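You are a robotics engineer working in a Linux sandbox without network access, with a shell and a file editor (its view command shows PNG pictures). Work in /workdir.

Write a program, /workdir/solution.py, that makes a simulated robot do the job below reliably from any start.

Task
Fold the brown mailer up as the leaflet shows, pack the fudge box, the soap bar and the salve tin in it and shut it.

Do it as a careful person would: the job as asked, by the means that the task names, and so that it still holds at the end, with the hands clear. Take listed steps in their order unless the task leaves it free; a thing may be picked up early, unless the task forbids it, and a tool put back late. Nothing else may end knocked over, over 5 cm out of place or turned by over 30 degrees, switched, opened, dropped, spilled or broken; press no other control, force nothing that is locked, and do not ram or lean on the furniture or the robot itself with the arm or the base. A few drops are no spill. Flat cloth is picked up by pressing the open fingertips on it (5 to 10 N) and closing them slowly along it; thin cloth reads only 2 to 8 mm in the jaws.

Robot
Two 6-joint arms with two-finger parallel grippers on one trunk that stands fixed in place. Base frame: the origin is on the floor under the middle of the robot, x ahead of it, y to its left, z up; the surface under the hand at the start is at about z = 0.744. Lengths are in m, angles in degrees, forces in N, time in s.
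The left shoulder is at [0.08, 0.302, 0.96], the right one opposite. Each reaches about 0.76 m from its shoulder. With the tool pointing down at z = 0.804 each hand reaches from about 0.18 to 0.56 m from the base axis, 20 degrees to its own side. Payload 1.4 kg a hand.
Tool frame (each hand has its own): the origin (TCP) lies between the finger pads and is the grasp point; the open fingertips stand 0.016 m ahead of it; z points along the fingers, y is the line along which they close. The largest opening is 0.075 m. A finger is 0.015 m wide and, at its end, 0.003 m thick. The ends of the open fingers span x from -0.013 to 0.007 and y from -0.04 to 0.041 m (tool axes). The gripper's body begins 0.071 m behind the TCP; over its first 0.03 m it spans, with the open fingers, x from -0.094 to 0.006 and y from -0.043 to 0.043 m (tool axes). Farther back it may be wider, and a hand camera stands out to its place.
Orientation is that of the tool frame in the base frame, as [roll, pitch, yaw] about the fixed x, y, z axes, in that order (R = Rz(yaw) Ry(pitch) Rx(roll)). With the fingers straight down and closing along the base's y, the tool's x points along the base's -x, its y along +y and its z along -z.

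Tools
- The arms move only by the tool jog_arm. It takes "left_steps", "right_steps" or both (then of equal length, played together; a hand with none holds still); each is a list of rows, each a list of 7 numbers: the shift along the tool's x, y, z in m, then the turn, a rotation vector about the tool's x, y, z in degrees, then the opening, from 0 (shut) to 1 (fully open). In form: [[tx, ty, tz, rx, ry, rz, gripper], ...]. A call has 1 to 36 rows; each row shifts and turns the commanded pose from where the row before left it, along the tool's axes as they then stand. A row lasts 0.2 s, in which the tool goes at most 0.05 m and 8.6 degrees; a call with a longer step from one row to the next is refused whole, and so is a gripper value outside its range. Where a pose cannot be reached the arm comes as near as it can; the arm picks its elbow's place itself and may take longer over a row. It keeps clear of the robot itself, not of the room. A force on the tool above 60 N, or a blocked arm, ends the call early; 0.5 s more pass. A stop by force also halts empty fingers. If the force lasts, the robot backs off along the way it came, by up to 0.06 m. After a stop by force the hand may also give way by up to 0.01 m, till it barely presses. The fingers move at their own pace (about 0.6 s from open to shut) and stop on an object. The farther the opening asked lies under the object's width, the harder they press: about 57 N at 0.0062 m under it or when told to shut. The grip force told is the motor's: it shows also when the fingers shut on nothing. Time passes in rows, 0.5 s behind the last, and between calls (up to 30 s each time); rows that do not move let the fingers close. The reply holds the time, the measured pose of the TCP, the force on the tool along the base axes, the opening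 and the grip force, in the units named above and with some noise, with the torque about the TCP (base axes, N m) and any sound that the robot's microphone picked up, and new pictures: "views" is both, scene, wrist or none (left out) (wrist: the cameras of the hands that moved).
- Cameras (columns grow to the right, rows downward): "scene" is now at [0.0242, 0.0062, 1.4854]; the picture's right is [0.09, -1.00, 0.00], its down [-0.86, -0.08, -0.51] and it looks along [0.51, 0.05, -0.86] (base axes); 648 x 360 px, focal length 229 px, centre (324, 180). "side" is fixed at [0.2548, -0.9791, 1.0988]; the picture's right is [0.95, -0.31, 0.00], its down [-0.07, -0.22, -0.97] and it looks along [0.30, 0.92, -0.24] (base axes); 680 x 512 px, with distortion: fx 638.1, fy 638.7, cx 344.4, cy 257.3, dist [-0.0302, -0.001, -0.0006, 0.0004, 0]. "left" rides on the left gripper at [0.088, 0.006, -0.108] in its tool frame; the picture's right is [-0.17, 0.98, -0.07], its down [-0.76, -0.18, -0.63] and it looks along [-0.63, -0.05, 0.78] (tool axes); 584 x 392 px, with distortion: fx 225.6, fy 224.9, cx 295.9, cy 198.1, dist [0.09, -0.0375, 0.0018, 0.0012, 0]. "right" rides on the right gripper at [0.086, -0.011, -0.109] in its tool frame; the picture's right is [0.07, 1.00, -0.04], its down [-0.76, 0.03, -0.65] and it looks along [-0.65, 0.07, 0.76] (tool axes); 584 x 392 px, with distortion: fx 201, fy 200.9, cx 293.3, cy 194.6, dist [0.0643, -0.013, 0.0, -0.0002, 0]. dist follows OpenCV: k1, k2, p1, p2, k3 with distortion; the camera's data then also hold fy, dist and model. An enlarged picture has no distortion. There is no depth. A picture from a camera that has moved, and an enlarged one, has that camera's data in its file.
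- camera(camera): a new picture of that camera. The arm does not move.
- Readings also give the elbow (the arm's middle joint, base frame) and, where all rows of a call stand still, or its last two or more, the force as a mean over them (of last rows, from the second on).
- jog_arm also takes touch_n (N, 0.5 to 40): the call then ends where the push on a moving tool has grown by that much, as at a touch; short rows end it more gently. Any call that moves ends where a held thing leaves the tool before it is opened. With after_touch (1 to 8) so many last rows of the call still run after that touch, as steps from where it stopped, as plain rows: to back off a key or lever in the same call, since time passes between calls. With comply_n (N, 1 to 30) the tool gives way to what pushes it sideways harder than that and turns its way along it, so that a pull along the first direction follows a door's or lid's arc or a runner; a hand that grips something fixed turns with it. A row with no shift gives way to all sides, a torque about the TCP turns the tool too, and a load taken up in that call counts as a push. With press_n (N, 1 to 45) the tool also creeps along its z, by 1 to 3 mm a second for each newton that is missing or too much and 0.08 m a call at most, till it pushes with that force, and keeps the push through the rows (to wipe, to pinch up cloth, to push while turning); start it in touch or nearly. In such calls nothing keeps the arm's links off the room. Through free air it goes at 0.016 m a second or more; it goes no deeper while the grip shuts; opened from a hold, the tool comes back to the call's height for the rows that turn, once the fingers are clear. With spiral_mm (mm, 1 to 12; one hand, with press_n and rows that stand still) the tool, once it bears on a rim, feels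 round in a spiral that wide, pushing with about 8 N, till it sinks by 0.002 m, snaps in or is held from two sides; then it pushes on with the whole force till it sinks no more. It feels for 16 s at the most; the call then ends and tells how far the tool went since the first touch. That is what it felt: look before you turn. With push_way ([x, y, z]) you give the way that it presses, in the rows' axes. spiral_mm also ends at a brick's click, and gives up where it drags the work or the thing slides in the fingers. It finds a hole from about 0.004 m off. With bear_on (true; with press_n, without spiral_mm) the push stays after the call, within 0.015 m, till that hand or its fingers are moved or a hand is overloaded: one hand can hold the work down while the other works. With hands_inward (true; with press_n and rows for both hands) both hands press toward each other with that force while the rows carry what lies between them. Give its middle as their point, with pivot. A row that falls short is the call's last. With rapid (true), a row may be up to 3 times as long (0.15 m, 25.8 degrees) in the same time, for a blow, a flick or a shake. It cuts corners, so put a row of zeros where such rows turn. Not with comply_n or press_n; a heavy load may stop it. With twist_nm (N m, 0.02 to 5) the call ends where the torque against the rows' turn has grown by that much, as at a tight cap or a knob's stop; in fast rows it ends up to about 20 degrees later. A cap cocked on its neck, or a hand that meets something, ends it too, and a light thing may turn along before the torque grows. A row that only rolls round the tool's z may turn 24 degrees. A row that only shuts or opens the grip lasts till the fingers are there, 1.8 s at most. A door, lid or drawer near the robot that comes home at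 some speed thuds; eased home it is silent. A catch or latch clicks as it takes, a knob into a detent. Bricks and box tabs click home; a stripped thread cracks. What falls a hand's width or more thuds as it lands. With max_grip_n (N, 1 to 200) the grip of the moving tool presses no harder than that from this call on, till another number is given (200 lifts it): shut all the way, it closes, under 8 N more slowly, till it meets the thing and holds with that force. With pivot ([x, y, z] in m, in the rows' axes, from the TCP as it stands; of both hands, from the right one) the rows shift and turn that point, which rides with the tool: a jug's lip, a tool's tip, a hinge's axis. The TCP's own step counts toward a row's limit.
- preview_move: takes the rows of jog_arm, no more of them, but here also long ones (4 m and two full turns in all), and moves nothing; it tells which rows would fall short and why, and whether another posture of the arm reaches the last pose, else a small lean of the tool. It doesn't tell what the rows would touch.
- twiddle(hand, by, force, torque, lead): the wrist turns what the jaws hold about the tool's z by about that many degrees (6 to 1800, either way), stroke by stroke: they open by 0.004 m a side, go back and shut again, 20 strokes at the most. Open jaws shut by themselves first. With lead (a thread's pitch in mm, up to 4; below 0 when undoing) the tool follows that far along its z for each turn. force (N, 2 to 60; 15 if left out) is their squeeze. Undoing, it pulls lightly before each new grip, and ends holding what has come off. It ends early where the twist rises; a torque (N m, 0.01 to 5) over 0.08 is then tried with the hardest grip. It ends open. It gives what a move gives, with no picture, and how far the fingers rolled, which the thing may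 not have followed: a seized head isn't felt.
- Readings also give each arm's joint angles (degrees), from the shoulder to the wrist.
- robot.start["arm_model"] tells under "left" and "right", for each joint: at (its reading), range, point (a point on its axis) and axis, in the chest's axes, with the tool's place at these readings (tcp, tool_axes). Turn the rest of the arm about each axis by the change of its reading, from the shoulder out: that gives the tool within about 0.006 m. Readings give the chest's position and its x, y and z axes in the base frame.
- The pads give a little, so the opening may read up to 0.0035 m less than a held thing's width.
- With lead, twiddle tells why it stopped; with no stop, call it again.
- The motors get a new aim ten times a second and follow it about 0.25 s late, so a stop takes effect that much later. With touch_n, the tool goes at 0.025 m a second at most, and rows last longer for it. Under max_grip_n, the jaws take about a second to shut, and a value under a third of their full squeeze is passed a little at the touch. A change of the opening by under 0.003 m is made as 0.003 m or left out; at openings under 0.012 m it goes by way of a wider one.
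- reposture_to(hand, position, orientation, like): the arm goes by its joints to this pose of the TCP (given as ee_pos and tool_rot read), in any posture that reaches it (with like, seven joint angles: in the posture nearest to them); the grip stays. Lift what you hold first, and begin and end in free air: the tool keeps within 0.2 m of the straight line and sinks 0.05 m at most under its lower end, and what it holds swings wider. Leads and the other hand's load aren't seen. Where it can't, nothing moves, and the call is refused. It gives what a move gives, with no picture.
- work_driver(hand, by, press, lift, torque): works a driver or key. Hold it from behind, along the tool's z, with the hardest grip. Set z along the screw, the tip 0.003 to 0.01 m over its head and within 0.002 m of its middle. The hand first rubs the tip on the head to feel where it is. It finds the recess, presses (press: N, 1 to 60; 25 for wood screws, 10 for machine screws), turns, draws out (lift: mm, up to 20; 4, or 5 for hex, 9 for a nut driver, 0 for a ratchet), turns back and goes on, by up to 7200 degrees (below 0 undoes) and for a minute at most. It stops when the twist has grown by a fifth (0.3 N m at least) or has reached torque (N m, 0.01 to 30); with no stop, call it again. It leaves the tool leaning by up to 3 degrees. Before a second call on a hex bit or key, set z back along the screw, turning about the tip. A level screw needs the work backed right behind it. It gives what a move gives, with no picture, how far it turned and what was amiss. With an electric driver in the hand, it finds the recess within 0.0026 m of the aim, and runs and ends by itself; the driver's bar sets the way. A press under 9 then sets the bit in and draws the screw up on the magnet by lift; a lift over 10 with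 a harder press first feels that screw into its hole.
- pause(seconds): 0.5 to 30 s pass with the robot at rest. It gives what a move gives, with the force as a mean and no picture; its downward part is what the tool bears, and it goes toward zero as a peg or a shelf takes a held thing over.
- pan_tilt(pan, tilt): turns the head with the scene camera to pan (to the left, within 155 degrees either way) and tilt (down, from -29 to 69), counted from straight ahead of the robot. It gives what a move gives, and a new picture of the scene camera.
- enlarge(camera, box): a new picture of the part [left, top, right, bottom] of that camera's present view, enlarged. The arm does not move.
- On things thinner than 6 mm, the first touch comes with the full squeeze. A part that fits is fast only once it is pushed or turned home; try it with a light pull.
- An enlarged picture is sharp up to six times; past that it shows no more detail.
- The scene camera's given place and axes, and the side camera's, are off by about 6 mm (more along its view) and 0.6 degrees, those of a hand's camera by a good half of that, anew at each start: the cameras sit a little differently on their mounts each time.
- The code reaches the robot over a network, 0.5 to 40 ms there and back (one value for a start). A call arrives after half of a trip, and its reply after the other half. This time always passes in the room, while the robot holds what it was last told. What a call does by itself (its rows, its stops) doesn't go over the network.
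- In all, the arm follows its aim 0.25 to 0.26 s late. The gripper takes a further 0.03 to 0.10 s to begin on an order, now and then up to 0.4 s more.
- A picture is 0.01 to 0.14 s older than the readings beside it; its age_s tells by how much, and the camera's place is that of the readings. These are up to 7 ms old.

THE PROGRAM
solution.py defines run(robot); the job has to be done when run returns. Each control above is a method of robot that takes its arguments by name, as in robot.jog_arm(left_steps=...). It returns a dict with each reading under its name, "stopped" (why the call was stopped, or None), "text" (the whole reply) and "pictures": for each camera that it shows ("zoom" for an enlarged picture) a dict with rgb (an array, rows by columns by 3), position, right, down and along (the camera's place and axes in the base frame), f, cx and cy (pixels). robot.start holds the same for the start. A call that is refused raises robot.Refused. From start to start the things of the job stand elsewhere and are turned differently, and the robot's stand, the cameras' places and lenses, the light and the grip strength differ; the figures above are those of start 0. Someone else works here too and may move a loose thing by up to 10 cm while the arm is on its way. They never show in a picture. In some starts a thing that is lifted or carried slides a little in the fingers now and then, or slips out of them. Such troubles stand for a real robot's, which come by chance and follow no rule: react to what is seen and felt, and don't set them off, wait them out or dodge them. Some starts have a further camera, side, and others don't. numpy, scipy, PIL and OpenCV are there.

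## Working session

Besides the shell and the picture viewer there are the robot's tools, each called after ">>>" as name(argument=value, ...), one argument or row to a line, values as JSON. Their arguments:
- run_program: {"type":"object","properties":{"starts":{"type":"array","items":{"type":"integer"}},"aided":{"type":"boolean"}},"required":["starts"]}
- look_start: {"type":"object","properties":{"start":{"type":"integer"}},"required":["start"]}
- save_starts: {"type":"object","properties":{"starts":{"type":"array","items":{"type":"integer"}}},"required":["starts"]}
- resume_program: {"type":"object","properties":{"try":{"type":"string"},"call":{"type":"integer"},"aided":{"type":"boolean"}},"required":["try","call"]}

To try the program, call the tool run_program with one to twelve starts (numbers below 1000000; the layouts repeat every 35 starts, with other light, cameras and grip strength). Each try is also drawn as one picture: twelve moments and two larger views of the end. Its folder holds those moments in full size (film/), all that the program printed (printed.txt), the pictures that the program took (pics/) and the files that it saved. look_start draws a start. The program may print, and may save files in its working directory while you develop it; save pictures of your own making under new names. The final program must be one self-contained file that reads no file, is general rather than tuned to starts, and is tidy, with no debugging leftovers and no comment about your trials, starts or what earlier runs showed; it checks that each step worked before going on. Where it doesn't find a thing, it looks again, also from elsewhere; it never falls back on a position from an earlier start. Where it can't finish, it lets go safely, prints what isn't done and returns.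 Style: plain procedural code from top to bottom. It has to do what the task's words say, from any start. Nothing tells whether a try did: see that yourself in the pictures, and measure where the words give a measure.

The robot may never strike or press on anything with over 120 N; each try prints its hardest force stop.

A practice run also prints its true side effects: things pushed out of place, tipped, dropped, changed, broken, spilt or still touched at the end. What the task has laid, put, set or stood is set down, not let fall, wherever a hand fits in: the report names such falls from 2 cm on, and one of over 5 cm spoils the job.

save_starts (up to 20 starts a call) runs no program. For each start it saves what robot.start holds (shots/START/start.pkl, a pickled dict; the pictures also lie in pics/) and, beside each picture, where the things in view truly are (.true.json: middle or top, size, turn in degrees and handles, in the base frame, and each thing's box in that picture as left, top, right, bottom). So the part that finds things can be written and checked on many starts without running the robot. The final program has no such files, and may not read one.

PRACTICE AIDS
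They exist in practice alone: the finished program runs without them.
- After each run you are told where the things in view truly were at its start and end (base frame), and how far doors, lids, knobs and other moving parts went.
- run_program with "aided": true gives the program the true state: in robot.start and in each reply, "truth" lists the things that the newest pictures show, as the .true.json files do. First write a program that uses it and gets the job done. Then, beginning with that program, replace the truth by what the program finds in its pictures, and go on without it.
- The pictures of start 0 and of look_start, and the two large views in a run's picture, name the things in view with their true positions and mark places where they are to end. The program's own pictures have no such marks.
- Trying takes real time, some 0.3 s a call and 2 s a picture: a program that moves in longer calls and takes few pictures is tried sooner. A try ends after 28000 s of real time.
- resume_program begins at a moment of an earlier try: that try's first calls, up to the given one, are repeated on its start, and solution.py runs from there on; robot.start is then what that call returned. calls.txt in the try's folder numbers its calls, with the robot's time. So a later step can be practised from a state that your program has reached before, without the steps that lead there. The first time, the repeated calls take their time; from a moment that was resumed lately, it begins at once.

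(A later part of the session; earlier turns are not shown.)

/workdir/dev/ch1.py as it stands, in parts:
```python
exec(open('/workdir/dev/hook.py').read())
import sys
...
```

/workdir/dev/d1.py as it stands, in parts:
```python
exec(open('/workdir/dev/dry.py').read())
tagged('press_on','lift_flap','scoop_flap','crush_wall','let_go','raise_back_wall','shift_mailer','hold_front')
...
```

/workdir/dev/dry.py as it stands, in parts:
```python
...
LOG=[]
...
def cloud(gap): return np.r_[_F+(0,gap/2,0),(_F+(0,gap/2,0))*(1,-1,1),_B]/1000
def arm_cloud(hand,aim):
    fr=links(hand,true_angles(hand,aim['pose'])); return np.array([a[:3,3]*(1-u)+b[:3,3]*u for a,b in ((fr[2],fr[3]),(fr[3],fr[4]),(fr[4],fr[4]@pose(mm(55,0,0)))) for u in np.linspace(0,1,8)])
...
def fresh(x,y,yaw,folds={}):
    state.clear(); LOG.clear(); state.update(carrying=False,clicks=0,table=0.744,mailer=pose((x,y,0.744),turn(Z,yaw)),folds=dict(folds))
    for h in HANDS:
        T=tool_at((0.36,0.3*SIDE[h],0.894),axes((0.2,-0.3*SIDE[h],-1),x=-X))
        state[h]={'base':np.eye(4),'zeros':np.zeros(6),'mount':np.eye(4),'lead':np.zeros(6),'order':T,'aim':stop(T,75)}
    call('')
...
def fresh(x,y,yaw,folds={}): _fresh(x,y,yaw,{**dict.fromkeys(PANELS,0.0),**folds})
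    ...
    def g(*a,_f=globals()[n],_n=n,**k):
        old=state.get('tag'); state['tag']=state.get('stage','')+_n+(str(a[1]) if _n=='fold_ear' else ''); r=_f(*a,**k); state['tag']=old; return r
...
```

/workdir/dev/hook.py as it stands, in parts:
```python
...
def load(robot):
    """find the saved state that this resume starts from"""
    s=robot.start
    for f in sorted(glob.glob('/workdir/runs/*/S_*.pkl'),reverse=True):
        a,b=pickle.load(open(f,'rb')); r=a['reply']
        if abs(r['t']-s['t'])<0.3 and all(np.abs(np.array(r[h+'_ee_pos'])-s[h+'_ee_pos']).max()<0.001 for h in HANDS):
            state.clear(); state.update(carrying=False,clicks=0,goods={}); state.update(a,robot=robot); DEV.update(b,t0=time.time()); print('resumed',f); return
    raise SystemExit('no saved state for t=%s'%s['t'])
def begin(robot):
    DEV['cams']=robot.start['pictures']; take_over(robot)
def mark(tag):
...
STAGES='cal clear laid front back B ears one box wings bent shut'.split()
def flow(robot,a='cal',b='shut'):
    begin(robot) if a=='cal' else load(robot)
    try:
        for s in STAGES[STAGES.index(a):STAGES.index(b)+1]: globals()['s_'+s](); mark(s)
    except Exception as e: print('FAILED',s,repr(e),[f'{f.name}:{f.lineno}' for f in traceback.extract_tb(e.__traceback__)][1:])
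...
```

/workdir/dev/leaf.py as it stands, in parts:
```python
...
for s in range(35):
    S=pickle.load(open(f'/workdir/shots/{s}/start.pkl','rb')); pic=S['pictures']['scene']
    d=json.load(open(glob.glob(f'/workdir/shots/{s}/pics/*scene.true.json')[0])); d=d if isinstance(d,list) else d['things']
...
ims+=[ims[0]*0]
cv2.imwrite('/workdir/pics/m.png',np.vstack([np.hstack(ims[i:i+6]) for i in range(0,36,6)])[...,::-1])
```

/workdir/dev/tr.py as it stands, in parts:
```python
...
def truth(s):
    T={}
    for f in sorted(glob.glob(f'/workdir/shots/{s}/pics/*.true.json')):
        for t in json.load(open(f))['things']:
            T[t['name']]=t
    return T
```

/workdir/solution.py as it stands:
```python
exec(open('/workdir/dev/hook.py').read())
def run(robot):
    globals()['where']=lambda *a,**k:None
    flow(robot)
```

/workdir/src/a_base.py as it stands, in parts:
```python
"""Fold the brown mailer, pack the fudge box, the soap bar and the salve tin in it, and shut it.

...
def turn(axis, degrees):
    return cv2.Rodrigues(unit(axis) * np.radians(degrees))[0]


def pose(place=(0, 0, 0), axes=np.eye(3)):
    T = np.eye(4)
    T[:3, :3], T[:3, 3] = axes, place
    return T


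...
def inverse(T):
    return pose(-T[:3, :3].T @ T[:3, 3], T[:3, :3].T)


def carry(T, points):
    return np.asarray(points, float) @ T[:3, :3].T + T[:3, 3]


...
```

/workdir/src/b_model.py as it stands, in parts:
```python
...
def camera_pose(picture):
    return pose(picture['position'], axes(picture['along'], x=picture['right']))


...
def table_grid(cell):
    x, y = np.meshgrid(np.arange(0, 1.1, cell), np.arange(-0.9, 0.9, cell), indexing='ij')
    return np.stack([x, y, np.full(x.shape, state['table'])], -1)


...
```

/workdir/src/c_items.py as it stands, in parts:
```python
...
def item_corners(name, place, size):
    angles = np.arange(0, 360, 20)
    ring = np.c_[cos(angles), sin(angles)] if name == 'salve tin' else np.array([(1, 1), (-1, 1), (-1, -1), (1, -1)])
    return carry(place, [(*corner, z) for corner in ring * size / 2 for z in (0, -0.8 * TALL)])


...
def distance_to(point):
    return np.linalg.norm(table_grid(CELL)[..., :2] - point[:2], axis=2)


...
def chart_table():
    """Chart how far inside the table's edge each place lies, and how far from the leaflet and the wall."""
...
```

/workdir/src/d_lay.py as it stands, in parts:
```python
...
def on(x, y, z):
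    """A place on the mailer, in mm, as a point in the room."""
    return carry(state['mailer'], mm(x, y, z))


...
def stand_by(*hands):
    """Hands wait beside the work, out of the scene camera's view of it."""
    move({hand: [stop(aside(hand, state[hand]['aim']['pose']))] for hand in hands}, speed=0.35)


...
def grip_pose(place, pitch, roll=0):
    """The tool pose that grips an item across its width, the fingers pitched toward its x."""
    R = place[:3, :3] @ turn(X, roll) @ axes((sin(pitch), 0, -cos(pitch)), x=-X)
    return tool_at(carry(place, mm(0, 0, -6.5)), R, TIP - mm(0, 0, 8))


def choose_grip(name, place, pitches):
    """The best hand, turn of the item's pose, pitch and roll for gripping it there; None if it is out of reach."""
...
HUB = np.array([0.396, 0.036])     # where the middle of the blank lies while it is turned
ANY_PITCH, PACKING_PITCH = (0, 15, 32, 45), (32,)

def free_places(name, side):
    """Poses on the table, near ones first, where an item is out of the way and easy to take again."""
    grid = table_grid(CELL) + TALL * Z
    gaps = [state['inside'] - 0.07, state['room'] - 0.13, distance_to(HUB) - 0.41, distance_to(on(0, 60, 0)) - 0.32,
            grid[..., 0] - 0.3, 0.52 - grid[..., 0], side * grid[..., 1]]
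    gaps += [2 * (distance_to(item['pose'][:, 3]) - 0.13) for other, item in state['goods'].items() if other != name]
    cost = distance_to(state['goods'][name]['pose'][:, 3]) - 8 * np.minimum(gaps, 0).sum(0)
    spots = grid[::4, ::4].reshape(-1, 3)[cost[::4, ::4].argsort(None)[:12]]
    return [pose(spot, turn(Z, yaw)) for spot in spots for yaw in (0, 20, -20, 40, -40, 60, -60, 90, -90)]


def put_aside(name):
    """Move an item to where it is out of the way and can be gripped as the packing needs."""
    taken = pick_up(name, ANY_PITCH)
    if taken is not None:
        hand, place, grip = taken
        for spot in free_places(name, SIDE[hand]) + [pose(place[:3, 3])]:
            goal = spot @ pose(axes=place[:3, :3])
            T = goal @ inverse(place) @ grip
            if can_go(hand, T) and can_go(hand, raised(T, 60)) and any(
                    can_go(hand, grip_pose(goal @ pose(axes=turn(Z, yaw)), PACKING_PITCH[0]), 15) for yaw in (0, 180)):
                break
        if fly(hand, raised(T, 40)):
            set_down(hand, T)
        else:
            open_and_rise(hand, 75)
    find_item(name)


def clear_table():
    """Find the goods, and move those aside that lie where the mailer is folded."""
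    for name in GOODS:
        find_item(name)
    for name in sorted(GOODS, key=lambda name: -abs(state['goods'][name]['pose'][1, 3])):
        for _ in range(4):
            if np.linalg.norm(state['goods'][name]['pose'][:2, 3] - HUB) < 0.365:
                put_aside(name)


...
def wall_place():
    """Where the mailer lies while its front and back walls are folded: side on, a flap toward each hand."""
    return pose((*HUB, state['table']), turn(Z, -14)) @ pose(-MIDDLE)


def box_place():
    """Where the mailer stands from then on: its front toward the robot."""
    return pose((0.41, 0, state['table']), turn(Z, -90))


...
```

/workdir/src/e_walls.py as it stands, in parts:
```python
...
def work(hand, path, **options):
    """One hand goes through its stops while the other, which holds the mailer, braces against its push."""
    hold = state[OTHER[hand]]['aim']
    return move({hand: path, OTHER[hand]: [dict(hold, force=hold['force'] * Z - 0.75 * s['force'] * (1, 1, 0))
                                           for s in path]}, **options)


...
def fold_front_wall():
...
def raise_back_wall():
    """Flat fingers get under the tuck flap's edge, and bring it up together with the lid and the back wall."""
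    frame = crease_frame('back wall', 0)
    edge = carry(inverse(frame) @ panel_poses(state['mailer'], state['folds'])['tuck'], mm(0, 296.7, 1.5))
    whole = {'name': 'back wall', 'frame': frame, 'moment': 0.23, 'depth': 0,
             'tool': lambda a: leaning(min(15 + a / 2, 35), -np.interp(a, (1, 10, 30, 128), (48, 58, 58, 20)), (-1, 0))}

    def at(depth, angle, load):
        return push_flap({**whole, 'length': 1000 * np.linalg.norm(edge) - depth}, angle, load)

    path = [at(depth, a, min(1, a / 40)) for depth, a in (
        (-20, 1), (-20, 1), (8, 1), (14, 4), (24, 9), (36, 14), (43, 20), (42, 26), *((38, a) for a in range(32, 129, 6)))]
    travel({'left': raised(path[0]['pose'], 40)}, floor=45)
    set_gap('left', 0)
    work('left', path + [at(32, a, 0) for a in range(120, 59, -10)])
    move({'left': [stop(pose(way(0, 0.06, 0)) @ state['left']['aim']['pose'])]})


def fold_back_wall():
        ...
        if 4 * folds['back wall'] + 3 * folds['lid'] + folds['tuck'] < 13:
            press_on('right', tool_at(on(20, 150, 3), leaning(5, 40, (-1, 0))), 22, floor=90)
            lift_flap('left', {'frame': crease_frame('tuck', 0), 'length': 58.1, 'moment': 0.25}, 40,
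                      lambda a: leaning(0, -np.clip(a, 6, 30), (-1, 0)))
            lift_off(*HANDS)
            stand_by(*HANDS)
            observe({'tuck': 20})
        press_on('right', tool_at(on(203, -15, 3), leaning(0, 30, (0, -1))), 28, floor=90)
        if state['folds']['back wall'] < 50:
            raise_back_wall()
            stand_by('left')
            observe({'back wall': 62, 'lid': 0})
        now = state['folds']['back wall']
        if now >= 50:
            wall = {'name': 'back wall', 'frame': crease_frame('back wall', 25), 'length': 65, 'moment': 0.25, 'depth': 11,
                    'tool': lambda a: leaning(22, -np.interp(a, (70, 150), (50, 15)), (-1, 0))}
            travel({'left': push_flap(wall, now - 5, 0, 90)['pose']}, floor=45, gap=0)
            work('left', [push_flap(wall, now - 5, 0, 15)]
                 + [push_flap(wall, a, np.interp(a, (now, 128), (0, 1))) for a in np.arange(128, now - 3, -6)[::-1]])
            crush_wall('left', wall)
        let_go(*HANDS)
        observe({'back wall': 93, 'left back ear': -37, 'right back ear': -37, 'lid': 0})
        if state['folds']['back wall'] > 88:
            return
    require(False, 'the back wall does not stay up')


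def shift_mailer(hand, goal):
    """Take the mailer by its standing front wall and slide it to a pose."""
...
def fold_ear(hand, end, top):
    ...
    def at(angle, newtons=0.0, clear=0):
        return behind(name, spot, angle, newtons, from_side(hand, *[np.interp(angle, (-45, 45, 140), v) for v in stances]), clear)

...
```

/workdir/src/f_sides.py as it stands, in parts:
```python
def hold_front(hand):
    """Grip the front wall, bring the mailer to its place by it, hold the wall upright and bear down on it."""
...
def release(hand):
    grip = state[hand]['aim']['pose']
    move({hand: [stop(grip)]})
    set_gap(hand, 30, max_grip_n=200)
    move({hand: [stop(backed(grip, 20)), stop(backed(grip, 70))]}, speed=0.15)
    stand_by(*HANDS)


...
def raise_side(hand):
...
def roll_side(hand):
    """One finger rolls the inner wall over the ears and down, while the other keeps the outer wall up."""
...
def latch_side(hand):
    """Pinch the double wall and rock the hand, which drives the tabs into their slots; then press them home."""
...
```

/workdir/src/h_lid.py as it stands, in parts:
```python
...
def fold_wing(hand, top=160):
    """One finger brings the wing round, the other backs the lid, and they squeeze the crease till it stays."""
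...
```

```bash
cd /workdir && cat > dev/d11.py <<'E'
exec(open('/workdir/dev/dry.py').read())
import pickle,json,os
if not os.path.exists('/workdir/dev/charts.pkl'):
    CH={}
    for s in range(35):
        S=pickle.load(open(f'/workdir/shots/{s}/start.pkl','rb')); pic=S['pictures']['scene']; d={}
        for f in glob.glob(f'/workdir/shots/{s}/pics/*.true.json'):
            j=json.load(open(f)); d.update({t['name']:t for t in (j if isinstance(j,list) else j['things'])})
        fresh(0.4,0,0); m=d['brown mailer']; state['table']=m['centre'][2]-0.0015; state['mailer']=pose((*m['centre'][:2],state['table']),turn(Z,m['yaw']))
        scene_picture=lambda:(pic,camera_pose(pic)); chart_table()
        CH[s]=dict(inside=state['inside'],room=state['room'],mailer=state['mailer'],table=state['table'],goods={n:dict(name=n,pose=pose((*d[n]['centre'][:2],state['table']+0.02),turn(Z,d[n]['yaw'])),size=np.array(GOODS[n]['size'])) for n in GOODS if n in d})
    pickle.dump(CH,open('/workdir/dev/charts.pkl','wb'))
CH=pickle.load(open('/workdir/dev/charts.pkl','rb'))
fresh(0.38,-0.02,-14); state['mailer']=wall_place(); F=state['folds']
def tag(t): state['tag']=t
def require(*a): pass
def pushed_to(h,f): return 45,100
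tag('fw'); fold_front_wall(); tag('bw'); fold_back_wall()
tag('shift'); shift_mailer('right',box_place()@pose(axes=turn(Z,20))); stand_by(*HANDS)
for h in HANDS[::-1]:
    tag('ear'+h); hold_front(OTHER[h]); fold_ear(h,'front',142); fold_ear(h,'back',152); tag('side'+h); raise_side(h); roll_side(h); latch_side(h); tag('wing'); F['lid']=0; fold_wing(h); release(OTHER[h])
K=700
im=np.full((K,int(1.8*K),3),255,np.uint8); P=lambda p:np.c_[0.9*K-p[:,1]*K,K-p[:,0]*K].astype(int)
for lim,col in ((0.30,(220,220,220)),(0.15,(255,200,150)),(0.032,(0,0,255))):
  for h,a,*_ in LOG[::2]:
    p=np.r_[carry(a['pose'],cloud(a['gap'])[::2]),arm_cloud(h,a)]; p=P(p[p[:,2]<0.744+lim]); p=p[(p>=0).all(1)&(p<(1.8*K,K)).all(1)]; im[p[:,1],p[:,0]]=col
for s,c in CH.items():
    for k,col in (('inside',(0,120,0)),('room',(160,0,160))):
        for ct in cv2.findContours((c[k]>0).astype(np.uint8),cv2.RETR_LIST,cv2.CHAIN_APPROX_SIMPLE)[0]:
            ct=cv2.approxPolyDP(ct,2,True)[:,0]; cv2.polylines(im,[P(np.c_[ct[:,1]*CELL,ct[:,0]*CELL-0.9])],True,col,1) if k=='inside' else None
for x in range(0,10): cv2.putText(im,str(x/10),(0,K-70*x),0,0.4,0); im[min(K-70*x,K-1),::4]=0
for y in range(-8,9): cv2.putText(im,str(y/10),(630-70*y,12),0,0.4,0); im[::4,630-70*y]=0
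cv2.circle(im,tuple(P(HUB[None])[0].tolist()),int(0.262*K),(0,0,0))
cv2.imwrite('/workdir/pics/m.png',im)
for s,c in CH.items():
    r=np.flatnonzero(c['inside'][80]>0)*CELL-0.9; print(s,round(r[0],2),round(r[-1],2),[ (n[:2],)+tuple(np.round(g['pose'][:2,3],2).tolist()) for n,g in c['goods'].items()])
E
python3 dev/d11.py
```

```text
0 -0.55 0.68 [('fu', 0.33, 0.45), ('so', 0.57, 0.34), ('sa', 0.33, -0.16)]
1 -0.44 0.67 [('fu', 0.42, 0.41), ('so', 0.42, -0.22), ('sa', 0.62, 0.47)]
2 -0.42 0.76 [('fu', 0.38, 0.51), ('so', 0.65, 0.5), ('sa', 0.4, -0.21)]
3 -0.56 0.61 [('fu', 0.31, 0.29), ('so', 0.46, -0.22), ('sa', 0.42, 0.28)]
4 -0.47 0.62 [('fu', 0.51, 0.28), ('so', 0.26, 0.43), ('sa', 0.27, -0.36)]
5 -0.58 0.58 [('fu', 0.45, 0.38), ('so', 0.28, 0.29), ('sa', 0.32, -0.46)]
6 -0.48 0.71 [('fu', 0.57, 0.34), ('so', 0.45, 0.31), ('sa', 0.37, -0.27)]
7 -0.55 0.58 [('fu', 0.65, 0.25), ('so', 0.5, 0.26), ('sa', 0.38, -0.33)]
8 -0.4 0.73 [('fu', 0.27, 0.5), ('so', 0.51, 0.31), ('sa', 0.49, -0.26)]
9 -0.52 0.67 [('fu', 0.43, 0.39), ('so', 0.44, 0.3), ('sa', 0.5, -0.4)]
10 -0.62 0.5 [('fu', 0.67, 0.11), ('so', 0.42, 0.37), ('sa', 0.39, -0.34)]
11 -0.42 0.66 [('fu', 0.4, 0.4), ('so', 0.57, 0.33), ('sa', 0.5, -0.38)]
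12 -0.7 0.56 [('fu', 0.45, 0.24), ('so', 0.63, 0.27), ('sa', 0.39, -0.5)]
13 -0.68 0.54 [('fu', 0.3, 0.32), ('so', 0.47, 0.26), ('sa', 0.56, -0.32)]
14 -0.5 0.66 [('fu', 0.38, 0.27), ('so', 0.34, 0.54), ('sa', 0.35, -0.26)]
15 -0.32 0.71 [('fu', 0.38, 0.47), ('so', 0.3, 0.41), ('sa', 0.43, -0.27)]
16 -0.55 0.74 [('fu', 0.43, 0.45), ('so', 0.36, 0.3), ('sa', 0.35, -0.28)]
17 -0.66 0.89 [('fu', 0.38, -0.36), ('so', 0.28, 0.36), ('sa', 0.48, 0.37)]
18 -0.46 0.68 [('fu', 0.47, 0.46), ('so', 0.38, 0.37), ('sa', 0.32, -0.12)]
19 -0.78 0.77 [('fu', 0.49, 0.25), ('so', 0.41, 0.38), ('sa', 0.35, -0.37)]
20 -0.53 0.61 [('fu', 0.52, 0.26), ('so', 0.7, 0.27), ('sa', 0.54, -0.29)]
21 -0.54 0.63 [('fu', 0.21, 0.45), ('so', 0.35, 0.5), ('sa', 0.28, -0.23)]
22 -0.63 0.52 [('fu', 0.39, 0.47), ('so', 0.32, 0.28), ('sa', 0.39, -0.39)]
23 -0.55 0.52 [('fu', 0.34, 0.25), ('so', 0.49, 0.29), ('sa', 0.34, -0.32)]
24 -0.55 0.63 [('fu', 0.38, 0.31), ('so', 0.29, 0.23), ('sa', 0.25, -0.27)]
25 -0.66 0.49 [('fu', 0.32, 0.11), ('so', 0.47, 0.32), ('sa', 0.3, -0.5)]
26 -0.51 0.65 [('fu', 0.34, 0.39), ('so', 0.38, 0.31), ('sa', 0.49, -0.28)]
27 -0.5 0.7 [('fu', 0.5, 0.25), ('so', 0.34, 0.35), ('sa', 0.24, -0.31)]
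28 -0.74 0.52 [('fu', 0.44, 0.28), ('so', 0.55, 0.17), ('sa', 0.47, -0.64)]
29 -0.38 0.7 [('fu', 0.39, 0.38), ('so', 0.29, 0.43), ('sa', 0.51, -0.34)]
30 -0.46 0.71 [('fu', 0.46, -0.29), ('so', 0.39, 0.46), ('sa', 0.59, 0.33)]
31 -0.46 0.69 [('fu', 0.48, 0.41), ('so', 0.34, -0.31), ('sa', 0.72, 0.32)]
32 -0.5 0.66 [('fu', 0.3, -0.29), ('so', 0.3, 0.36), ('sa', 0.53, 0.31)]
33 -0.66 0.57 [('fu', 0.44, 0.19), ('so', 0.56, 0.27), ('sa', 0.32, -0.25)]
34 -0.55 0.62 [('fu', 0.53, 0.14), ('so', 0.23, 0.28), ('sa', 0.33, -0.38)]
```

View /workdir/pics/m.png

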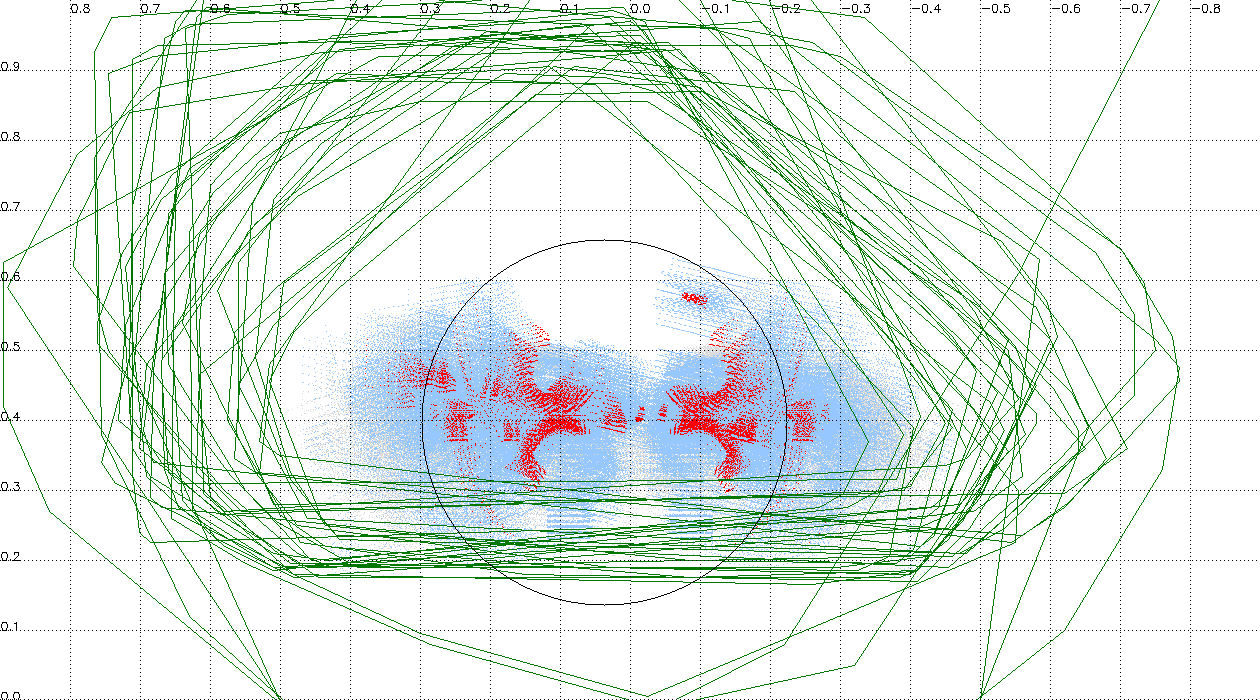

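```bash
cd /workdir && python3 - <<'E'
import re
p='src/d_lay.py'; s=open(p).read()
a=s.index("def free_places"); b=s.index("def put_aside")
s=s[:a]+'''def elbow_room(points):
    """How far the middle of an item lies from where it would be in the way of the folding."""
    behind_tuck = carry(wall_place(), mm(10, 325, 0))[:2]
    return np.minimum(np.linalg.norm(points[..., :2] - HUB, axis=-1) - 0.33,
                      np.linalg.norm(points[..., :2] - behind_tuck, axis=-1) - 0.115)


def free_places(name, side):
    """Poses on the table, near ones first, where an item is out of the way and easy to take again."""
    grid = table_grid(CELL) + TALL * Z
    needs = [state['inside'] - 0.075, state['room'] - 0.06, side * grid[..., 1] - 0.1]
    needs += [distance_to(item['pose'][:, 3]) - 0.115 for other, item in state['goods'].items() if other != name]
    wishes = [2 * elbow_room(grid), elbow_room(grid) - 0.04, state['room'] - 0.12, distance_to(on(0, 60, 0)) - 0.32,
              grid[..., 0] - 0.3, 0.56 - grid[..., 0]]
    cost = distance_to(state['goods'][name]['pose'][:, 3]) - 200 * np.minimum(needs, 0).sum(0) - 8 * np.minimum(wishes, 0).sum(0)
    spots = grid[::3, ::3].reshape(-1, 3)[cost[::3, ::3].argsort(None)[:12]]
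    return [pose(spot, turn(Z, yaw)) for spot in spots for yaw in (0, 20, -20, 40, -40, 60, -60, 90, -90)]


'''+s[b:]
s=s.replace("if np.linalg.norm(state['goods'][name]['pose'][:2, 3] - HUB) < 0.365:","if elbow_room(state['goods'][name]['pose'][:3, 3]) < 0:")
open(p,'w').write(s)
p='src/e_walls.py'; s=open(p).read()
s=s.replace("""    work('left', path + [at(32, a, 0) for a in range(120, 59, -10)])""","""    work('left', path, wait=2)
    work('left', [at(32, a, 0) for a in range(120, 49, -10)])""")
s=s.replace("state['folds']['back wall'] < 50","state['folds']['back wall'] < 44").replace("if now >= 50:","if now >= 44:").replace("state['folds']['back wall'] > 88","state['folds']['back wall'] > 83").replace("{'back wall': 62, 'lid': 0}","{'back wall': 58, 'lid': 0}").replace("{'back wall': 93, 'left back ear': -37, 'right back ear': -37, 'lid': 0}","{'back wall': 89, 'left back ear': -24, 'right back ear': -24, 'lid': 0}")
open(p,'w').write(s)
p='dev/hook.py'; s=open(p).read()
s=s.replace("def flow(robot,a='cal',b='shut'):\n","""import builtins
def tolog():
    def p(*a,**k):
        with open('log.txt','a') as f: builtins.print(*a,**k,file=f)
        if a and a[0]=='FAILED': builtins.print(*a,**k)
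    globals()['print']=p
def flow(robot,a='cal',b='shut'):
    tolog()
""")
open(p,'w').write(s)
E
cat > dev/st1.py <<'E'
exec(open('/workdir/dev/dry.py').read())
import pickle,copy
CH=pickle.load(open('/workdir/dev/charts.pkl','rb')); ims=[]
def find_item(n): pass
def pick_up(name,pitches):
    place=state['goods'][name]['pose']; c=choose_grip(name,place,pitches)
    if c is None: print('   NOGRIP',name); return None
    hand,yaw,pitch,roll=c; place=place@pose(axes=turn(Z,yaw)); g=grip_pose(place,pitch,roll); state['held']=(name,inverse(g)@place); return hand,place,g
def fly(*a,**k): return True
def set_down(h,T): state['goods'][state['held'][0]]['pose']=T@state['held'][1]
for s,c in CH.items():
    fresh(0.4,0,0); state.update(copy.deepcopy(c)); state['room']=np.maximum(state['room'],(table_grid(CELL)[...,0]<0.5)*0.2)
    im=np.zeros(state['inside'].shape+(3,),np.uint8); im[state['inside']>0]=(150,100,50); im[state['room']==0]//=2; im[elbow_room(table_grid(CELL))<0,1]+=50
    def draw(col):
        for n,g in state['goods'].items(): p=(item_corners(n,g['pose'],g['size'])[:,:2]+(0,0.9))/CELL; cv2.fillConvexPoly(im,cv2.convexHull(p[:,::-1].round().astype(np.int32)),col)
    draw((90,90,90)); clear_table(); draw((0,255,255))
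    bad=[(n[:2],round(float(elbow_room(g['pose'][:3,3])),3),choose_grip(n,g['pose'],PACKING_PITCH) is not None) for n,g in state['goods'].items()]
    bad=[b for b in bad if b[1]<0 or not b[2]]
    if bad: print(s,bad)
    im=im[170:20:-1,::-1][:,20:-20].copy(); cv2.putText(im,str(s),(2,14),0,0.5,(255,255,255)); ims.append(im)
ims+=[ims[0]*0]
cv2.imwrite('/workdir/pics/m.png',cv2.resize(np.vstack([np.hstack(ims[i:i+6]) for i in range(0,36,6)]),None,fx=0.75,fy=0.75,interpolation=cv2.INTER_AREA))
E
python3 dev/st1.py
```

```text
1 [('sa', 0.121, False)]
   NOGRIP fudge box
   NOGRIP fudge box
   NOGRIP fudge box
   NOGRIP fudge box
4 [('fu', -0.071, False)]
   NOGRIP soap bar
   NOGRIP soap bar
   NOGRIP soap bar
   NOGRIP soap bar
   NOGRIP fudge box
   NOGRIP fudge box
   NOGRIP fudge box
   NOGRIP fudge box
7 [('fu', -0.001, False), ('so', -0.08, False)]
   NOGRIP soap bar
   NOGRIP soap bar
   NOGRIP soap bar
   NOGRIP soap bar
   NOGRIP salve tin
   NOGRIP salve tin
   NOGRIP salve tin
   NOGRIP salve tin
8 [('fu', 0.149, False), ('so', -0.07, False), ('sa', -0.02, False)]
   NOGRIP fudge box
   NOGRIP fudge box
   NOGRIP fudge box
   NOGRIP fudge box
10 [('fu', -0.048, False)]
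   NOGRIP soap bar
   NOGRIP soap bar
   NOGRIP soap bar
   NOGRIP soap bar
11 [('so', -0.005, False), ('sa', 0.095, False)]
12 [('so', 0.002, False)]
   NOGRIP soap bar
   NOGRIP soap bar
   NOGRIP soap bar
   NOGRIP soap bar
13 [('so', -0.096, False), ('sa', 0.062, False)]
15 [('sa', -0.037, True)]
20 [('so', 0.051, False), ('sa', 0.025, False)]
   NOGRIP soap bar
   NOGRIP soap bar
   NOGRIP soap bar
   NOGRIP soap bar
23 [('so', -0.093, False)]
26 [('sa', 0.002, False)]
   NOGRIP fudge box
   NOGRIP fudge box
   NOGRIP fudge box
   NOGRIP fudge box
27 [('fu', -0.088, False)]
   NOGRIP soap bar
   NOGRIP soap bar
   NOGRIP soap bar
   NOGRIP soap bar
28 [('so', -0.126, False)]
29 [('so', 0.075, False), ('sa', 0.065, False)]
31 [('fu', 0.003, False), ('sa', 0.106, False)]
   NOGRIP salve tin
   NOGRIP salve tin
   NOGRIP salve tin
   NOGRIP salve tin
32 [('sa', -0.052, False)]
   NOGRIP soap bar
   NOGRIP soap bar
   NOGRIP soap bar
   NOGRIP soap bar
33 [('so', -0.043, False)]
   NOGRIP soap bar
   NOGRIP soap bar
   NOGRIP soap bar
   NOGRIP soap bar
   NOGRIP fudge box
   NOGRIP fudge box
   NOGRIP fudge box
   NOGRIP fudge box
34 [('fu', -0.163, False), ('so', -0.034, False)]
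```

View /workdir/pics/m.png

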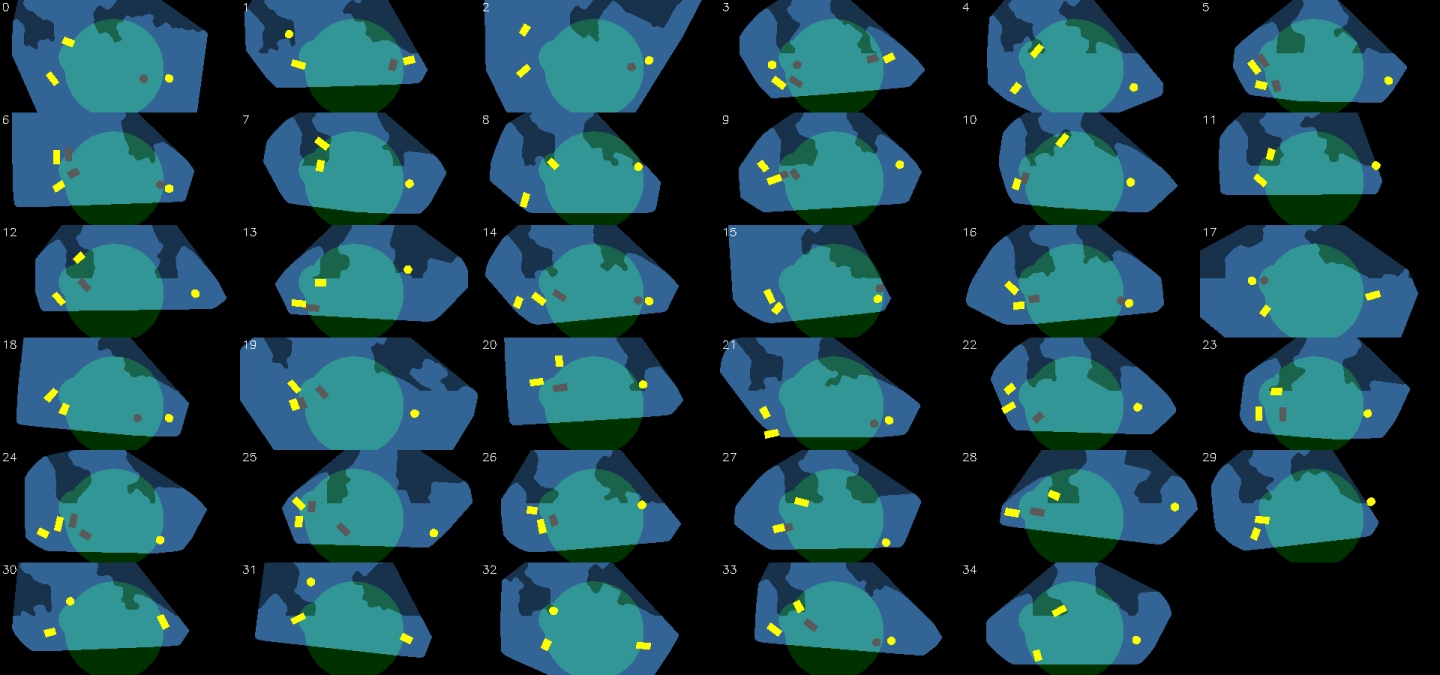

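```bash
cd /workdir && sed -i "s/state\['room'\]=np.maximum(state\['room'\],(table_grid(CELL)\[...,0\]<0.5)\*0.2)/g=table_grid(CELL); state['room']=np.hypot(np.maximum(0.62-g[...,0],0),np.maximum(g[...,1]+0.2,0))/" dev/st1.py && python3 dev/st1.py
```

```text
8 [('fu', 0.149, False)]
15 [('sa', -0.037, True)]
20 [('so', 0.051, False)]
29 [('so', 0.075, False)]
31 [('sa', 0.106, False)]
   NOGRIP soap bar
   NOGRIP soap bar
   NOGRIP soap bar
   NOGRIP soap bar
34 [('so', -0.034, False)]
```

>>> run_program(
  starts=[28,27,5,22],
  aided=true,
)

```text
start 28: the program ran to its end; ended at 485 s after 325 calls; force stops 0; side effects: farm box front is still touched; picture: runs/101_start28/film.png
truly, at the start (base frame, m): brown mailer middle [0.455, -0.214, 0.734], turned 149.0 degrees; fudge box middle [0.44, 0.283, 0.743], turned 81.0 degrees; brown mailer inside top [0.453, -0.218, 0.736], turned 149.0 degrees; soap bar middle [0.551, 0.169, 0.742], turned 69.0 degrees; salve tin middle [0.472, -0.636, 0.742], turned -151.0 degrees; brown mailer right lid wing middle [0.266, -0.311, 0.734], turned to 0.0 degrees (shut 90.0, open 0.0); brown mailer right back ear middle [0.305, -0.228, 0.734], turned to -0.0 degrees (shut 90.0, open 0.0); brown mailer back wall middle [0.408, -0.292, 0.734], turned to -0.0 degrees (shut 90.0, open 0.0); brown mailer lid middle [0.361, -0.369, 0.734], turned to -0.0 degrees (shut 90.0, open 0.0); brown mailer right outer wall middle [0.344, -0.146, 0.734], turned to -0.0 degrees (shut 90.0, open 0.0); brown mailer tuck flap middle [0.316, -0.443, 0.734], turned to -0.0 degrees (shut 90.0, open 0.0); brown mailer right wall top middle [0.313, -0.127, 0.734], turned to -0.0 degrees (shut 90.0, open 0.0);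 brown mailer right inner wall middle [0.283, -0.109, 0.734], turned to -0.0 degrees (shut 90.0, open 0.0); brown mailer left lid wing middle [0.455, -0.428, 0.734], turned to 0.0 degrees (shut 90.0, open 0.0); brown mailer left back ear middle [0.512, -0.354, 0.734], turned to 0.0 degrees (shut 90.0, open 0.0); brown mailer right front ear middle [0.399, -0.074, 0.734], turned to -0.0 degrees (shut 90.0, open 0.0)
truly, at the end (base frame, m): brown mailer middle [0.418, -0.006, 0.734], turned -90.0 degrees; fudge box middle [0.559, 0.421, 0.743], turned 82.0 degrees; brown mailer inside top [0.422, -0.006, 0.736], turned -90.0 degrees; soap bar middle [0.428, 0.438, 0.742], turned 69.0 degrees; salve tin middle [0.472, -0.636, 0.742], turned -151.0 degrees; brown mailer right front ear middle [0.387, -0.104, 0.765], turned to 85.3 degrees (shut 90.0, open 0.0); brown mailer front wall middle [0.36, -0.007, 0.766], turned to 91.6 degrees (shut 90.0, open 0.0); brown mailer left front ear middle [0.355, 0.114, 0.765], turned to -9.4 degrees (shut 90.0, open 0.0); brown mailer right back ear middle [0.452, -0.104, 0.766], turned to 83.6 degrees (shut 90.0, open 0.0); brown mailer right outer wall middle [0.419, -0.137, 0.734], turned to 0.0 degrees (shut 90.0, open 0.0); brown mailer left lid wing middle [0.481, 0.105, 0.857], turned to 0.4 degrees (shut 90.0, open 0.0); brown mailer right wall top middle [0.419, -0.173, 0.734], turned to -0.3 degrees (shut 90.0, open 0.0); brown mailer left outer wall middle [0.418, 0.125, 0.734], turned to 0.0 degrees (shut 90.0, open 0.0); brown mailer back wall middle [0.478, -0.006, 0.767], turned to 88.2 degrees (shut 90.0, open 0.0); brown mailer lid middle [0.481, -0.006, 0.856], turned to -0.4 degrees (shut 90.0, open 0.0);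 brown mailer left wall top middle [0.417, 0.16, 0.734], turned to 0.9 degrees (shut 90.0, open 0.0)
truly, parts that move: brown mailer right lid wing turns from 90 (shut) to 0 (open) degrees: 0 at the start, 0 to 0.1 on the way, 0 at the end; brown mailer right back ear turns from 90 (shut) to 0 (open) degrees: -0 at the start, -59.1 to 145.2 on the way, 83.6 at the end; brown mailer back wall turns from 90 (shut) to 0 (open) degrees: -0 at the start, -0 to 157.3 on the way, 88.2 at the end; brown mailer lid turns from 90 (shut) to 0 (open) degrees: -0 at the start, -9.4 to 9.2 on the way, -0.4 at the end; brown mailer right outer wall turns from 90 (shut) to 0 (open) degrees: -0 at the start, -0.1 to 0.2 on the way, 0 at the end; brown mailer tuck flap turns from 90 (shut) to 0 (open) degrees: -0 at the start, -0 to 44.6 on the way, 20.4 at the end; brown mailer right wall top turns from 90 (shut) to 0 (open) degrees: -0 at the start, -0.3 to -0 on the way, -0.3 at the end; brown mailer right inner wall turns from 90 (shut) to 0 (open) degrees: -0 at the start, -0 to 0.4 on the way, 0.3 at the end
FAILED one RuntimeError('the tabs of the left wall did not click home') ['s_one:116', 'sidew:115', 'latch_side:83', 'require:95']

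start 27: the program ran to its end; ended at 447 s after 281 calls; force stops 0; side effects: farm box front is still touched; picture: runs/101_start27/film.png
truly, at the start (base frame, m): brown mailer middle [0.279, -0.008, 0.745], turned -85.0 degrees; fudge box middle [0.505, 0.252, 0.754], turned -103.0 degrees; brown mailer inside top [0.283, -0.008, 0.746], turned -85.0 degrees; soap bar middle [0.335, 0.347, 0.754], turned 103.0 degrees; salve tin middle [0.235, -0.309, 0.753], turned 169.0 degrees; brown mailer right outer wall middle [0.29, -0.139, 0.745], turned to -0.0 degrees (shut 90.0, open 0.0); brown mailer right back ear middle [0.379, -0.122, 0.745], turned to 0.0 degrees (shut 90.0, open 0.0); brown mailer right wall top middle [0.293, -0.175, 0.745], turned to 0.0 degrees (shut 90.0, open 0.0); brown mailer back wall middle [0.371, -0.001, 0.745], turned to -0.0 degrees (shut 90.0, open 0.0); brown mailer right inner wall middle [0.296, -0.21, 0.745], turned to 0.0 degrees (shut 90.0, open 0.0); brown mailer right front ear middle [0.2, -0.137, 0.745], turned to -0.0 degrees (shut 90.0, open 0.0); brown mailer left wall top middle [0.265, 0.158, 0.745], turned to 0.0 degrees (shut 90.0, open 0.0); brown mailer left outer wall middle [0.268, 0.122, 0.745], turned to -0.0 degrees (shut 90.0, open 0.0); brown mailer left inner wall middle [0.263, 0.193, 0.745], turned to 0.0 degrees (shut 90.0, open 0.0); brown mailer left back ear middle [0.359, 0.12, 0.745], turned to 0.0 degrees (shut 90.0, open 0.0); brown mailer right lid wing middle [0.47, -0.104, 0.745], turned to 0.0 degrees (shut 90.0, open 0.0)
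truly, at the end (base frame, m): brown mailer middle [0.408, -0.001, 0.745], turned -89.0 degrees; fudge box middle [0.549, 0.422, 0.754], turned -103.0 degrees; brown mailer inside top [0.412, -0.001, 0.746], turned -89.0 degrees; soap bar middle [0.324, 0.405, 0.754], turned 103.0 degrees; salve tin middle [0.235, -0.309, 0.753], turned 169.0 degrees; brown mailer right front ear middle [0.377, -0.098, 0.775], turned to 85.3 degrees (shut 90.0, open 0.0); brown mailer front wall middle [0.35, -0.002, 0.777], turned to 91.5 degrees (shut 90.0, open 0.0); brown mailer left front ear middle [0.344, 0.119, 0.776], turned to -9.5 degrees (shut 90.0, open 0.0); brown mailer right outer wall middle [0.41, -0.132, 0.745], turned to 0.0 degrees (shut 90.0, open 0.0); brown mailer right back ear middle [0.445, -0.096, 0.778], turned to 88.6 degrees (shut 90.0, open 0.0); brown mailer left back ear middle [0.443, 0.097, 0.778], turned to 84.8 degrees (shut 90.0, open 0.0); brown mailer left lid wing middle [0.477, 0.111, 0.867], turned to 1.1 degrees (shut 90.0, open 0.0); brown mailer right wall top middle [0.41, -0.168, 0.745], turned to 0.2 degrees (shut 90.0, open 0.0); brown mailer left outer wall middle [0.407, 0.13, 0.745], turned to 0.0 degrees (shut 90.0, open 0.0); brown mailer back wall middle [0.47, 0.0, 0.777], turned to 84.4 degrees (shut 90.0, open 0.0); brown mailer left wall top middle [0.406, 0.166, 0.745], turned to 0.3 degrees (shut 90.0, open 0.0)
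truly, parts that move: brown mailer right outer wall turns from 90 (shut) to 0 (open) degrees: -0 at the start, -0 to 1 on the way, 0 at the end; brown mailer right back ear turns from 90 (shut) to 0 (open) degrees: 0 at the start, -25.4 to 153.7 on the way, 88.6 at the end; brown mailer right wall top turns from 90 (shut) to 0 (open) degrees: 0 at the start, -0.3 to 0.2 on the way, 0.2 at the end; brown mailer back wall turns from 90 (shut) to 0 (open) degrees: -0 at the start, -0 to 148.3 on the way, 84.4 at the end; brown mailer right inner wall turns from 90 (shut) to 0 (open) degrees: 0 at the start, 0 to 0.3 on the way, 0.3 at the end; brown mailer right front ear turns from 90 (shut) to 0 (open) degrees: -0 at the start, -78.6 to 149 on the way, 85.3 at the end; brown mailer left wall top turns from 90 (shut) to 0 (open) degrees: 0 at the start, 0 to 13.6 on the way, 0.3 at the end; brown mailer left outer wall turns from 90 (shut) to 0 (open) degrees: -0 at the start, -0 to 2.1 on the way, 0 at the end
FAILED one RuntimeError('the tabs of the left wall did not click home') ['s_one:116', 'sidew:115', 'latch_side:83', 'require:95']

start 5: the program ran to its end; ended at 402 s after 261 calls; force stops 0; side effects: farm box front is still touched; picture: runs/101_start5/film.png
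truly, at the start (base frame, m): brown mailer middle [0.406, -0.059, 0.741], turned 144.0 degrees; fudge box middle [0.447, 0.377, 0.75], turned 34.0 degrees; brown mailer inside top [0.404, -0.062, 0.743], turned 144.0 degrees; soap bar middle [0.28, 0.287, 0.75], turned 15.0 degrees; salve tin middle [0.315, -0.46, 0.749], turned 4.0 degrees; brown mailer right front ear middle [0.36, 0.085, 0.741], turned to -0.0 degrees (shut 90.0, open 0.0); brown mailer right wall top middle [0.271, 0.038, 0.741], turned to 0.0 degrees (shut 90.0, open 0.0); brown mailer right inner wall middle [0.242, 0.059, 0.741], turned to 0.0 degrees (shut 90.0, open 0.0); brown mailer right outer wall middle [0.3, 0.017, 0.741], turned to -0.0 degrees (shut 90.0, open 0.0); brown mailer back wall middle [0.353, -0.133, 0.741], turned to -0.0 degrees (shut 90.0, open 0.0); brown mailer right back ear middle [0.255, -0.061, 0.741], turned to 0.0 degrees (shut 90.0, open 0.0); brown mailer lid middle [0.3, -0.206, 0.741], turned to -0.0 degrees (shut 90.0, open 0.0); brown mailer right lid wing middle [0.21, -0.142, 0.741], turned to 0.0 degrees (shut 90.0, open 0.0); brown mailer front wall middle [0.459, 0.015, 0.741], turned to 0.0 degrees (shut 90.0, open 0.0); brown mailer left back ear middle [0.452, -0.203, 0.741], turned to 0.0 degrees (shut 90.0, open 0.0); brown mailer tuck flap middle [0.25, -0.276, 0.741], turned to -0.0 degrees (shut 90.0, open 0.0)
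truly, at the end (base frame, m): brown mailer middle [0.421, 0.002, 0.743], turned -89.0 degrees; fudge box middle [0.411, 0.433, 0.75], turned 34.0 degrees; brown mailer inside top [0.425, 0.002, 0.744], turned -89.0 degrees; soap bar middle [0.312, 0.495, 0.75], turned 41.0 degrees; salve tin middle [0.315, -0.46, 0.749], turned 4.0 degrees; brown mailer left front ear middle [0.344, 0.115, 0.773], turned to -42.3 degrees (shut 90.0, open 0.0); brown mailer right back ear middle [0.5, -0.113, 0.773], turned to -36.3 degrees (shut 90.0, open 0.0); brown mailer front wall middle [0.363, 0.001, 0.775], turned to 91.3 degrees (shut 90.0, open 0.0); brown mailer right lid wing middle [0.501, -0.107, 0.865], turned to 0.1 degrees (shut 90.0, open 0.0); brown mailer left outer wall middle [0.42, 0.133, 0.742], turned to 0.8 degrees (shut 90.0, open 0.0); brown mailer right wall top middle [0.423, -0.165, 0.745], turned to -0.4 degrees (shut 90.0, open 0.0); brown mailer right inner wall middle [0.424, -0.2, 0.745], turned to 0.3 degrees (shut 90.0, open 0.0); brown mailer right outer wall middle [0.423, -0.129, 0.744], turned to 0.1 degrees (shut 90.0, open 0.0); brown mailer left wall top middle [0.419, 0.168, 0.742], turned to -0.0 degrees (shut 90.0, open 0.0); brown mailer back wall middle [0.483, 0.003, 0.775], turned to 84.5 degrees (shut 90.0, open 0.0); brown mailer left back ear middle [0.497, 0.119, 0.771], turned to -36.2 degrees (shut 90.0, open 0.0)
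truly, parts that move: brown mailer right front ear turns from 90 (shut) to 0 (open) degrees: -0 at the start, -77.6 to 150 on the way, 86.2 at the end; brown mailer right wall top turns from 90 (shut) to 0 (open) degrees: 0 at the start, -0.4 to 0 on the way, -0.4 at the end; brown mailer right inner wall turns from 90 (shut) to 0 (open) degrees: 0 at the start, 0 to 0.4 on the way, 0.3 at the end; brown mailer right outer wall turns from 90 (shut) to 0 (open) degrees: -0 at the start, -0 to 0.1 on the way, 0.1 at the end; brown mailer back wall turns from 90 (shut) to 0 (open) degrees: -0 at the start, -0 to 160 on the way, 84.5 at the end; brown mailer right back ear turns from 90 (shut) to 0 (open) degrees: 0 at the start, -70.4 to 0.1 on the way, -36.3 at the end; brown mailer lid turns from 90 (shut) to 0 (open) degrees: -0 at the start, -21.6 to 9.3 on the way, -7.8 at the end; brown mailer right lid wing turns from 90 (shut) to 0 (open) degrees: 0 at the start, 0 to 0.1 on the way, 0.1 at the end
FAILED ears RuntimeError('an arm was stopped on its way') ['s_ears:112', 'fold_ear:253', 'work:52', 'move:52', 'move:267', 'require:95']

start 22: the program ran to its end; ended at 486 s after 308 calls; force stops 0; side effects: none; picture: runs/101_start22/film.png
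truly, at the start (base frame, m): brown mailer middle [0.429, -0.048, 0.733], turned 60.0 degrees; fudge box middle [0.386, 0.473, 0.742], turned 120.0 degrees; brown mailer inside top [0.426, -0.046, 0.734], turned 60.0 degrees; soap bar middle [0.32, 0.276, 0.741], turned -49.0 degrees; salve tin middle [0.387, -0.388, 0.741], turned 167.0 degrees; brown mailer right lid wing middle [0.328, 0.14, 0.733], turned to 0.0 degrees (shut 90.0, open 0.0); brown mailer right back ear middle [0.413, 0.102, 0.733], turned to 0.0 degrees (shut 90.0, open 0.0); brown mailer lid middle [0.273, 0.044, 0.733], turned to -0.0 degrees (shut 90.0, open 0.0); brown mailer back wall middle [0.35, -0.002, 0.733], turned to -0.0 degrees (shut 90.0, open 0.0); brown mailer right wall top middle [0.513, 0.096, 0.733], turned to 0.0 degrees (shut 90.0, open 0.0); brown mailer right outer wall middle [0.495, 0.065, 0.733], turned to -0.0 degrees (shut 90.0, open 0.0); brown mailer right inner wall middle [0.531, 0.126, 0.733], turned to 0.0 degrees (shut 90.0, open 0.0); brown mailer tuck flap middle [0.198, 0.087, 0.733], turned to -0.0 degrees (shut 90.0, open 0.0); brown mailer left back ear middle [0.29, -0.107, 0.733], turned to 0.0 degrees (shut 90.0, open 0.0); brown mailer left lid wing middle [0.216, -0.052, 0.733], turned to 0.0 degrees (shut 90.0, open 0.0); brown mailer left outer wall middle [0.363, -0.161, 0.733], turned to -0.0 degrees (shut 90.0, open 0.0)
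truly, at the end (base frame, m): brown mailer middle [0.373, -0.046, 0.733], turned -2.0 degrees; fudge box middle [0.386, 0.473, 0.742], turned 120.0 degrees; brown mailer inside top [0.373, -0.042, 0.734], turned -2.0 degrees; soap bar middle [0.506, 0.456, 0.741], turned -50.0 degrees; salve tin middle [0.387, -0.388, 0.741], turned 167.0 degrees; brown mailer right front ear middle [0.485, -0.125, 0.764], turned to -39.8 degrees (shut 90.0, open 0.0); brown mailer front wall middle [0.371, -0.104, 0.765], turned to 91.2 degrees (shut 90.0, open 0.0); brown mailer tuck flap middle [0.378, 0.113, 0.914], turned to 18.4 degrees (shut 90.0, open 0.0); brown mailer lid middle [0.377, 0.077, 0.837], turned to 1.0 degrees (shut 90.0, open 0.0); brown mailer left front ear middle [0.255, -0.117, 0.764], turned to -39.7 degrees (shut 90.0, open 0.0); brown mailer right lid wing middle [0.488, 0.074, 0.837], turned to 0.1 degrees (shut 90.0, open 0.0); brown mailer left lid wing middle [0.266, 0.081, 0.837], turned to 0.1 degrees (shut 90.0, open 0.0); brown mailer right outer wall middle [0.503, -0.051, 0.733], turned to 0.0 degrees (shut 90.0, open 0.0); brown mailer right wall top middle [0.539, -0.052, 0.733], turned to -0.3 degrees (shut 90.0, open 0.0); brown mailer back wall middle [0.375, 0.03, 0.76], turned to 57.8 degrees (shut 90.0, open 0.0); brown mailer right inner wall middle [0.575, -0.053, 0.733], turned to 0.3 degrees (shut 90.0, open 0.0)
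truly, parts that move: brown mailer right lid wing turns from 90 (shut) to 0 (open) degrees: 0 at the start, 0 to 0.1 on the way, 0.1 at the end; brown mailer right back ear turns from 90 (shut) to 0 (open) degrees: 0 at the start, 0 to 0.1 on the way, 0.1 at the end; brown mailer lid turns from 90 (shut) to 0 (open) degrees: -0 at the start, -0.3 to 9.1 on the way, 1 at the end; brown mailer back wall turns from 90 (shut) to 0 (open) degrees: -0 at the start, -0.1 to 118.4 on the way, 57.8 at the end; brown mailer right wall top turns from 90 (shut) to 0 (open) degrees: 0 at the start, -0.7 to 0 on the way, -0.3 at the end; brown mailer right outer wall turns from 90 (shut) to 0 (open) degrees: -0 at the start, -0.1 to 0.1 on the way, 0 at the end; brown mailer right inner wall turns from 90 (shut) to 0 (open) degrees: 0 at the start, 0 to 0.9 on the way, 0.3 at the end; brown mailer tuck flap turns from 90 (shut) to 0 (open) degrees: -0 at the start, -0 to 47.1 on the way, 18.4 at the end
FAILED back RuntimeError('the back wall does not stay up') ['s_back:108', 'fold_back_wall:212', 'require:95']
```

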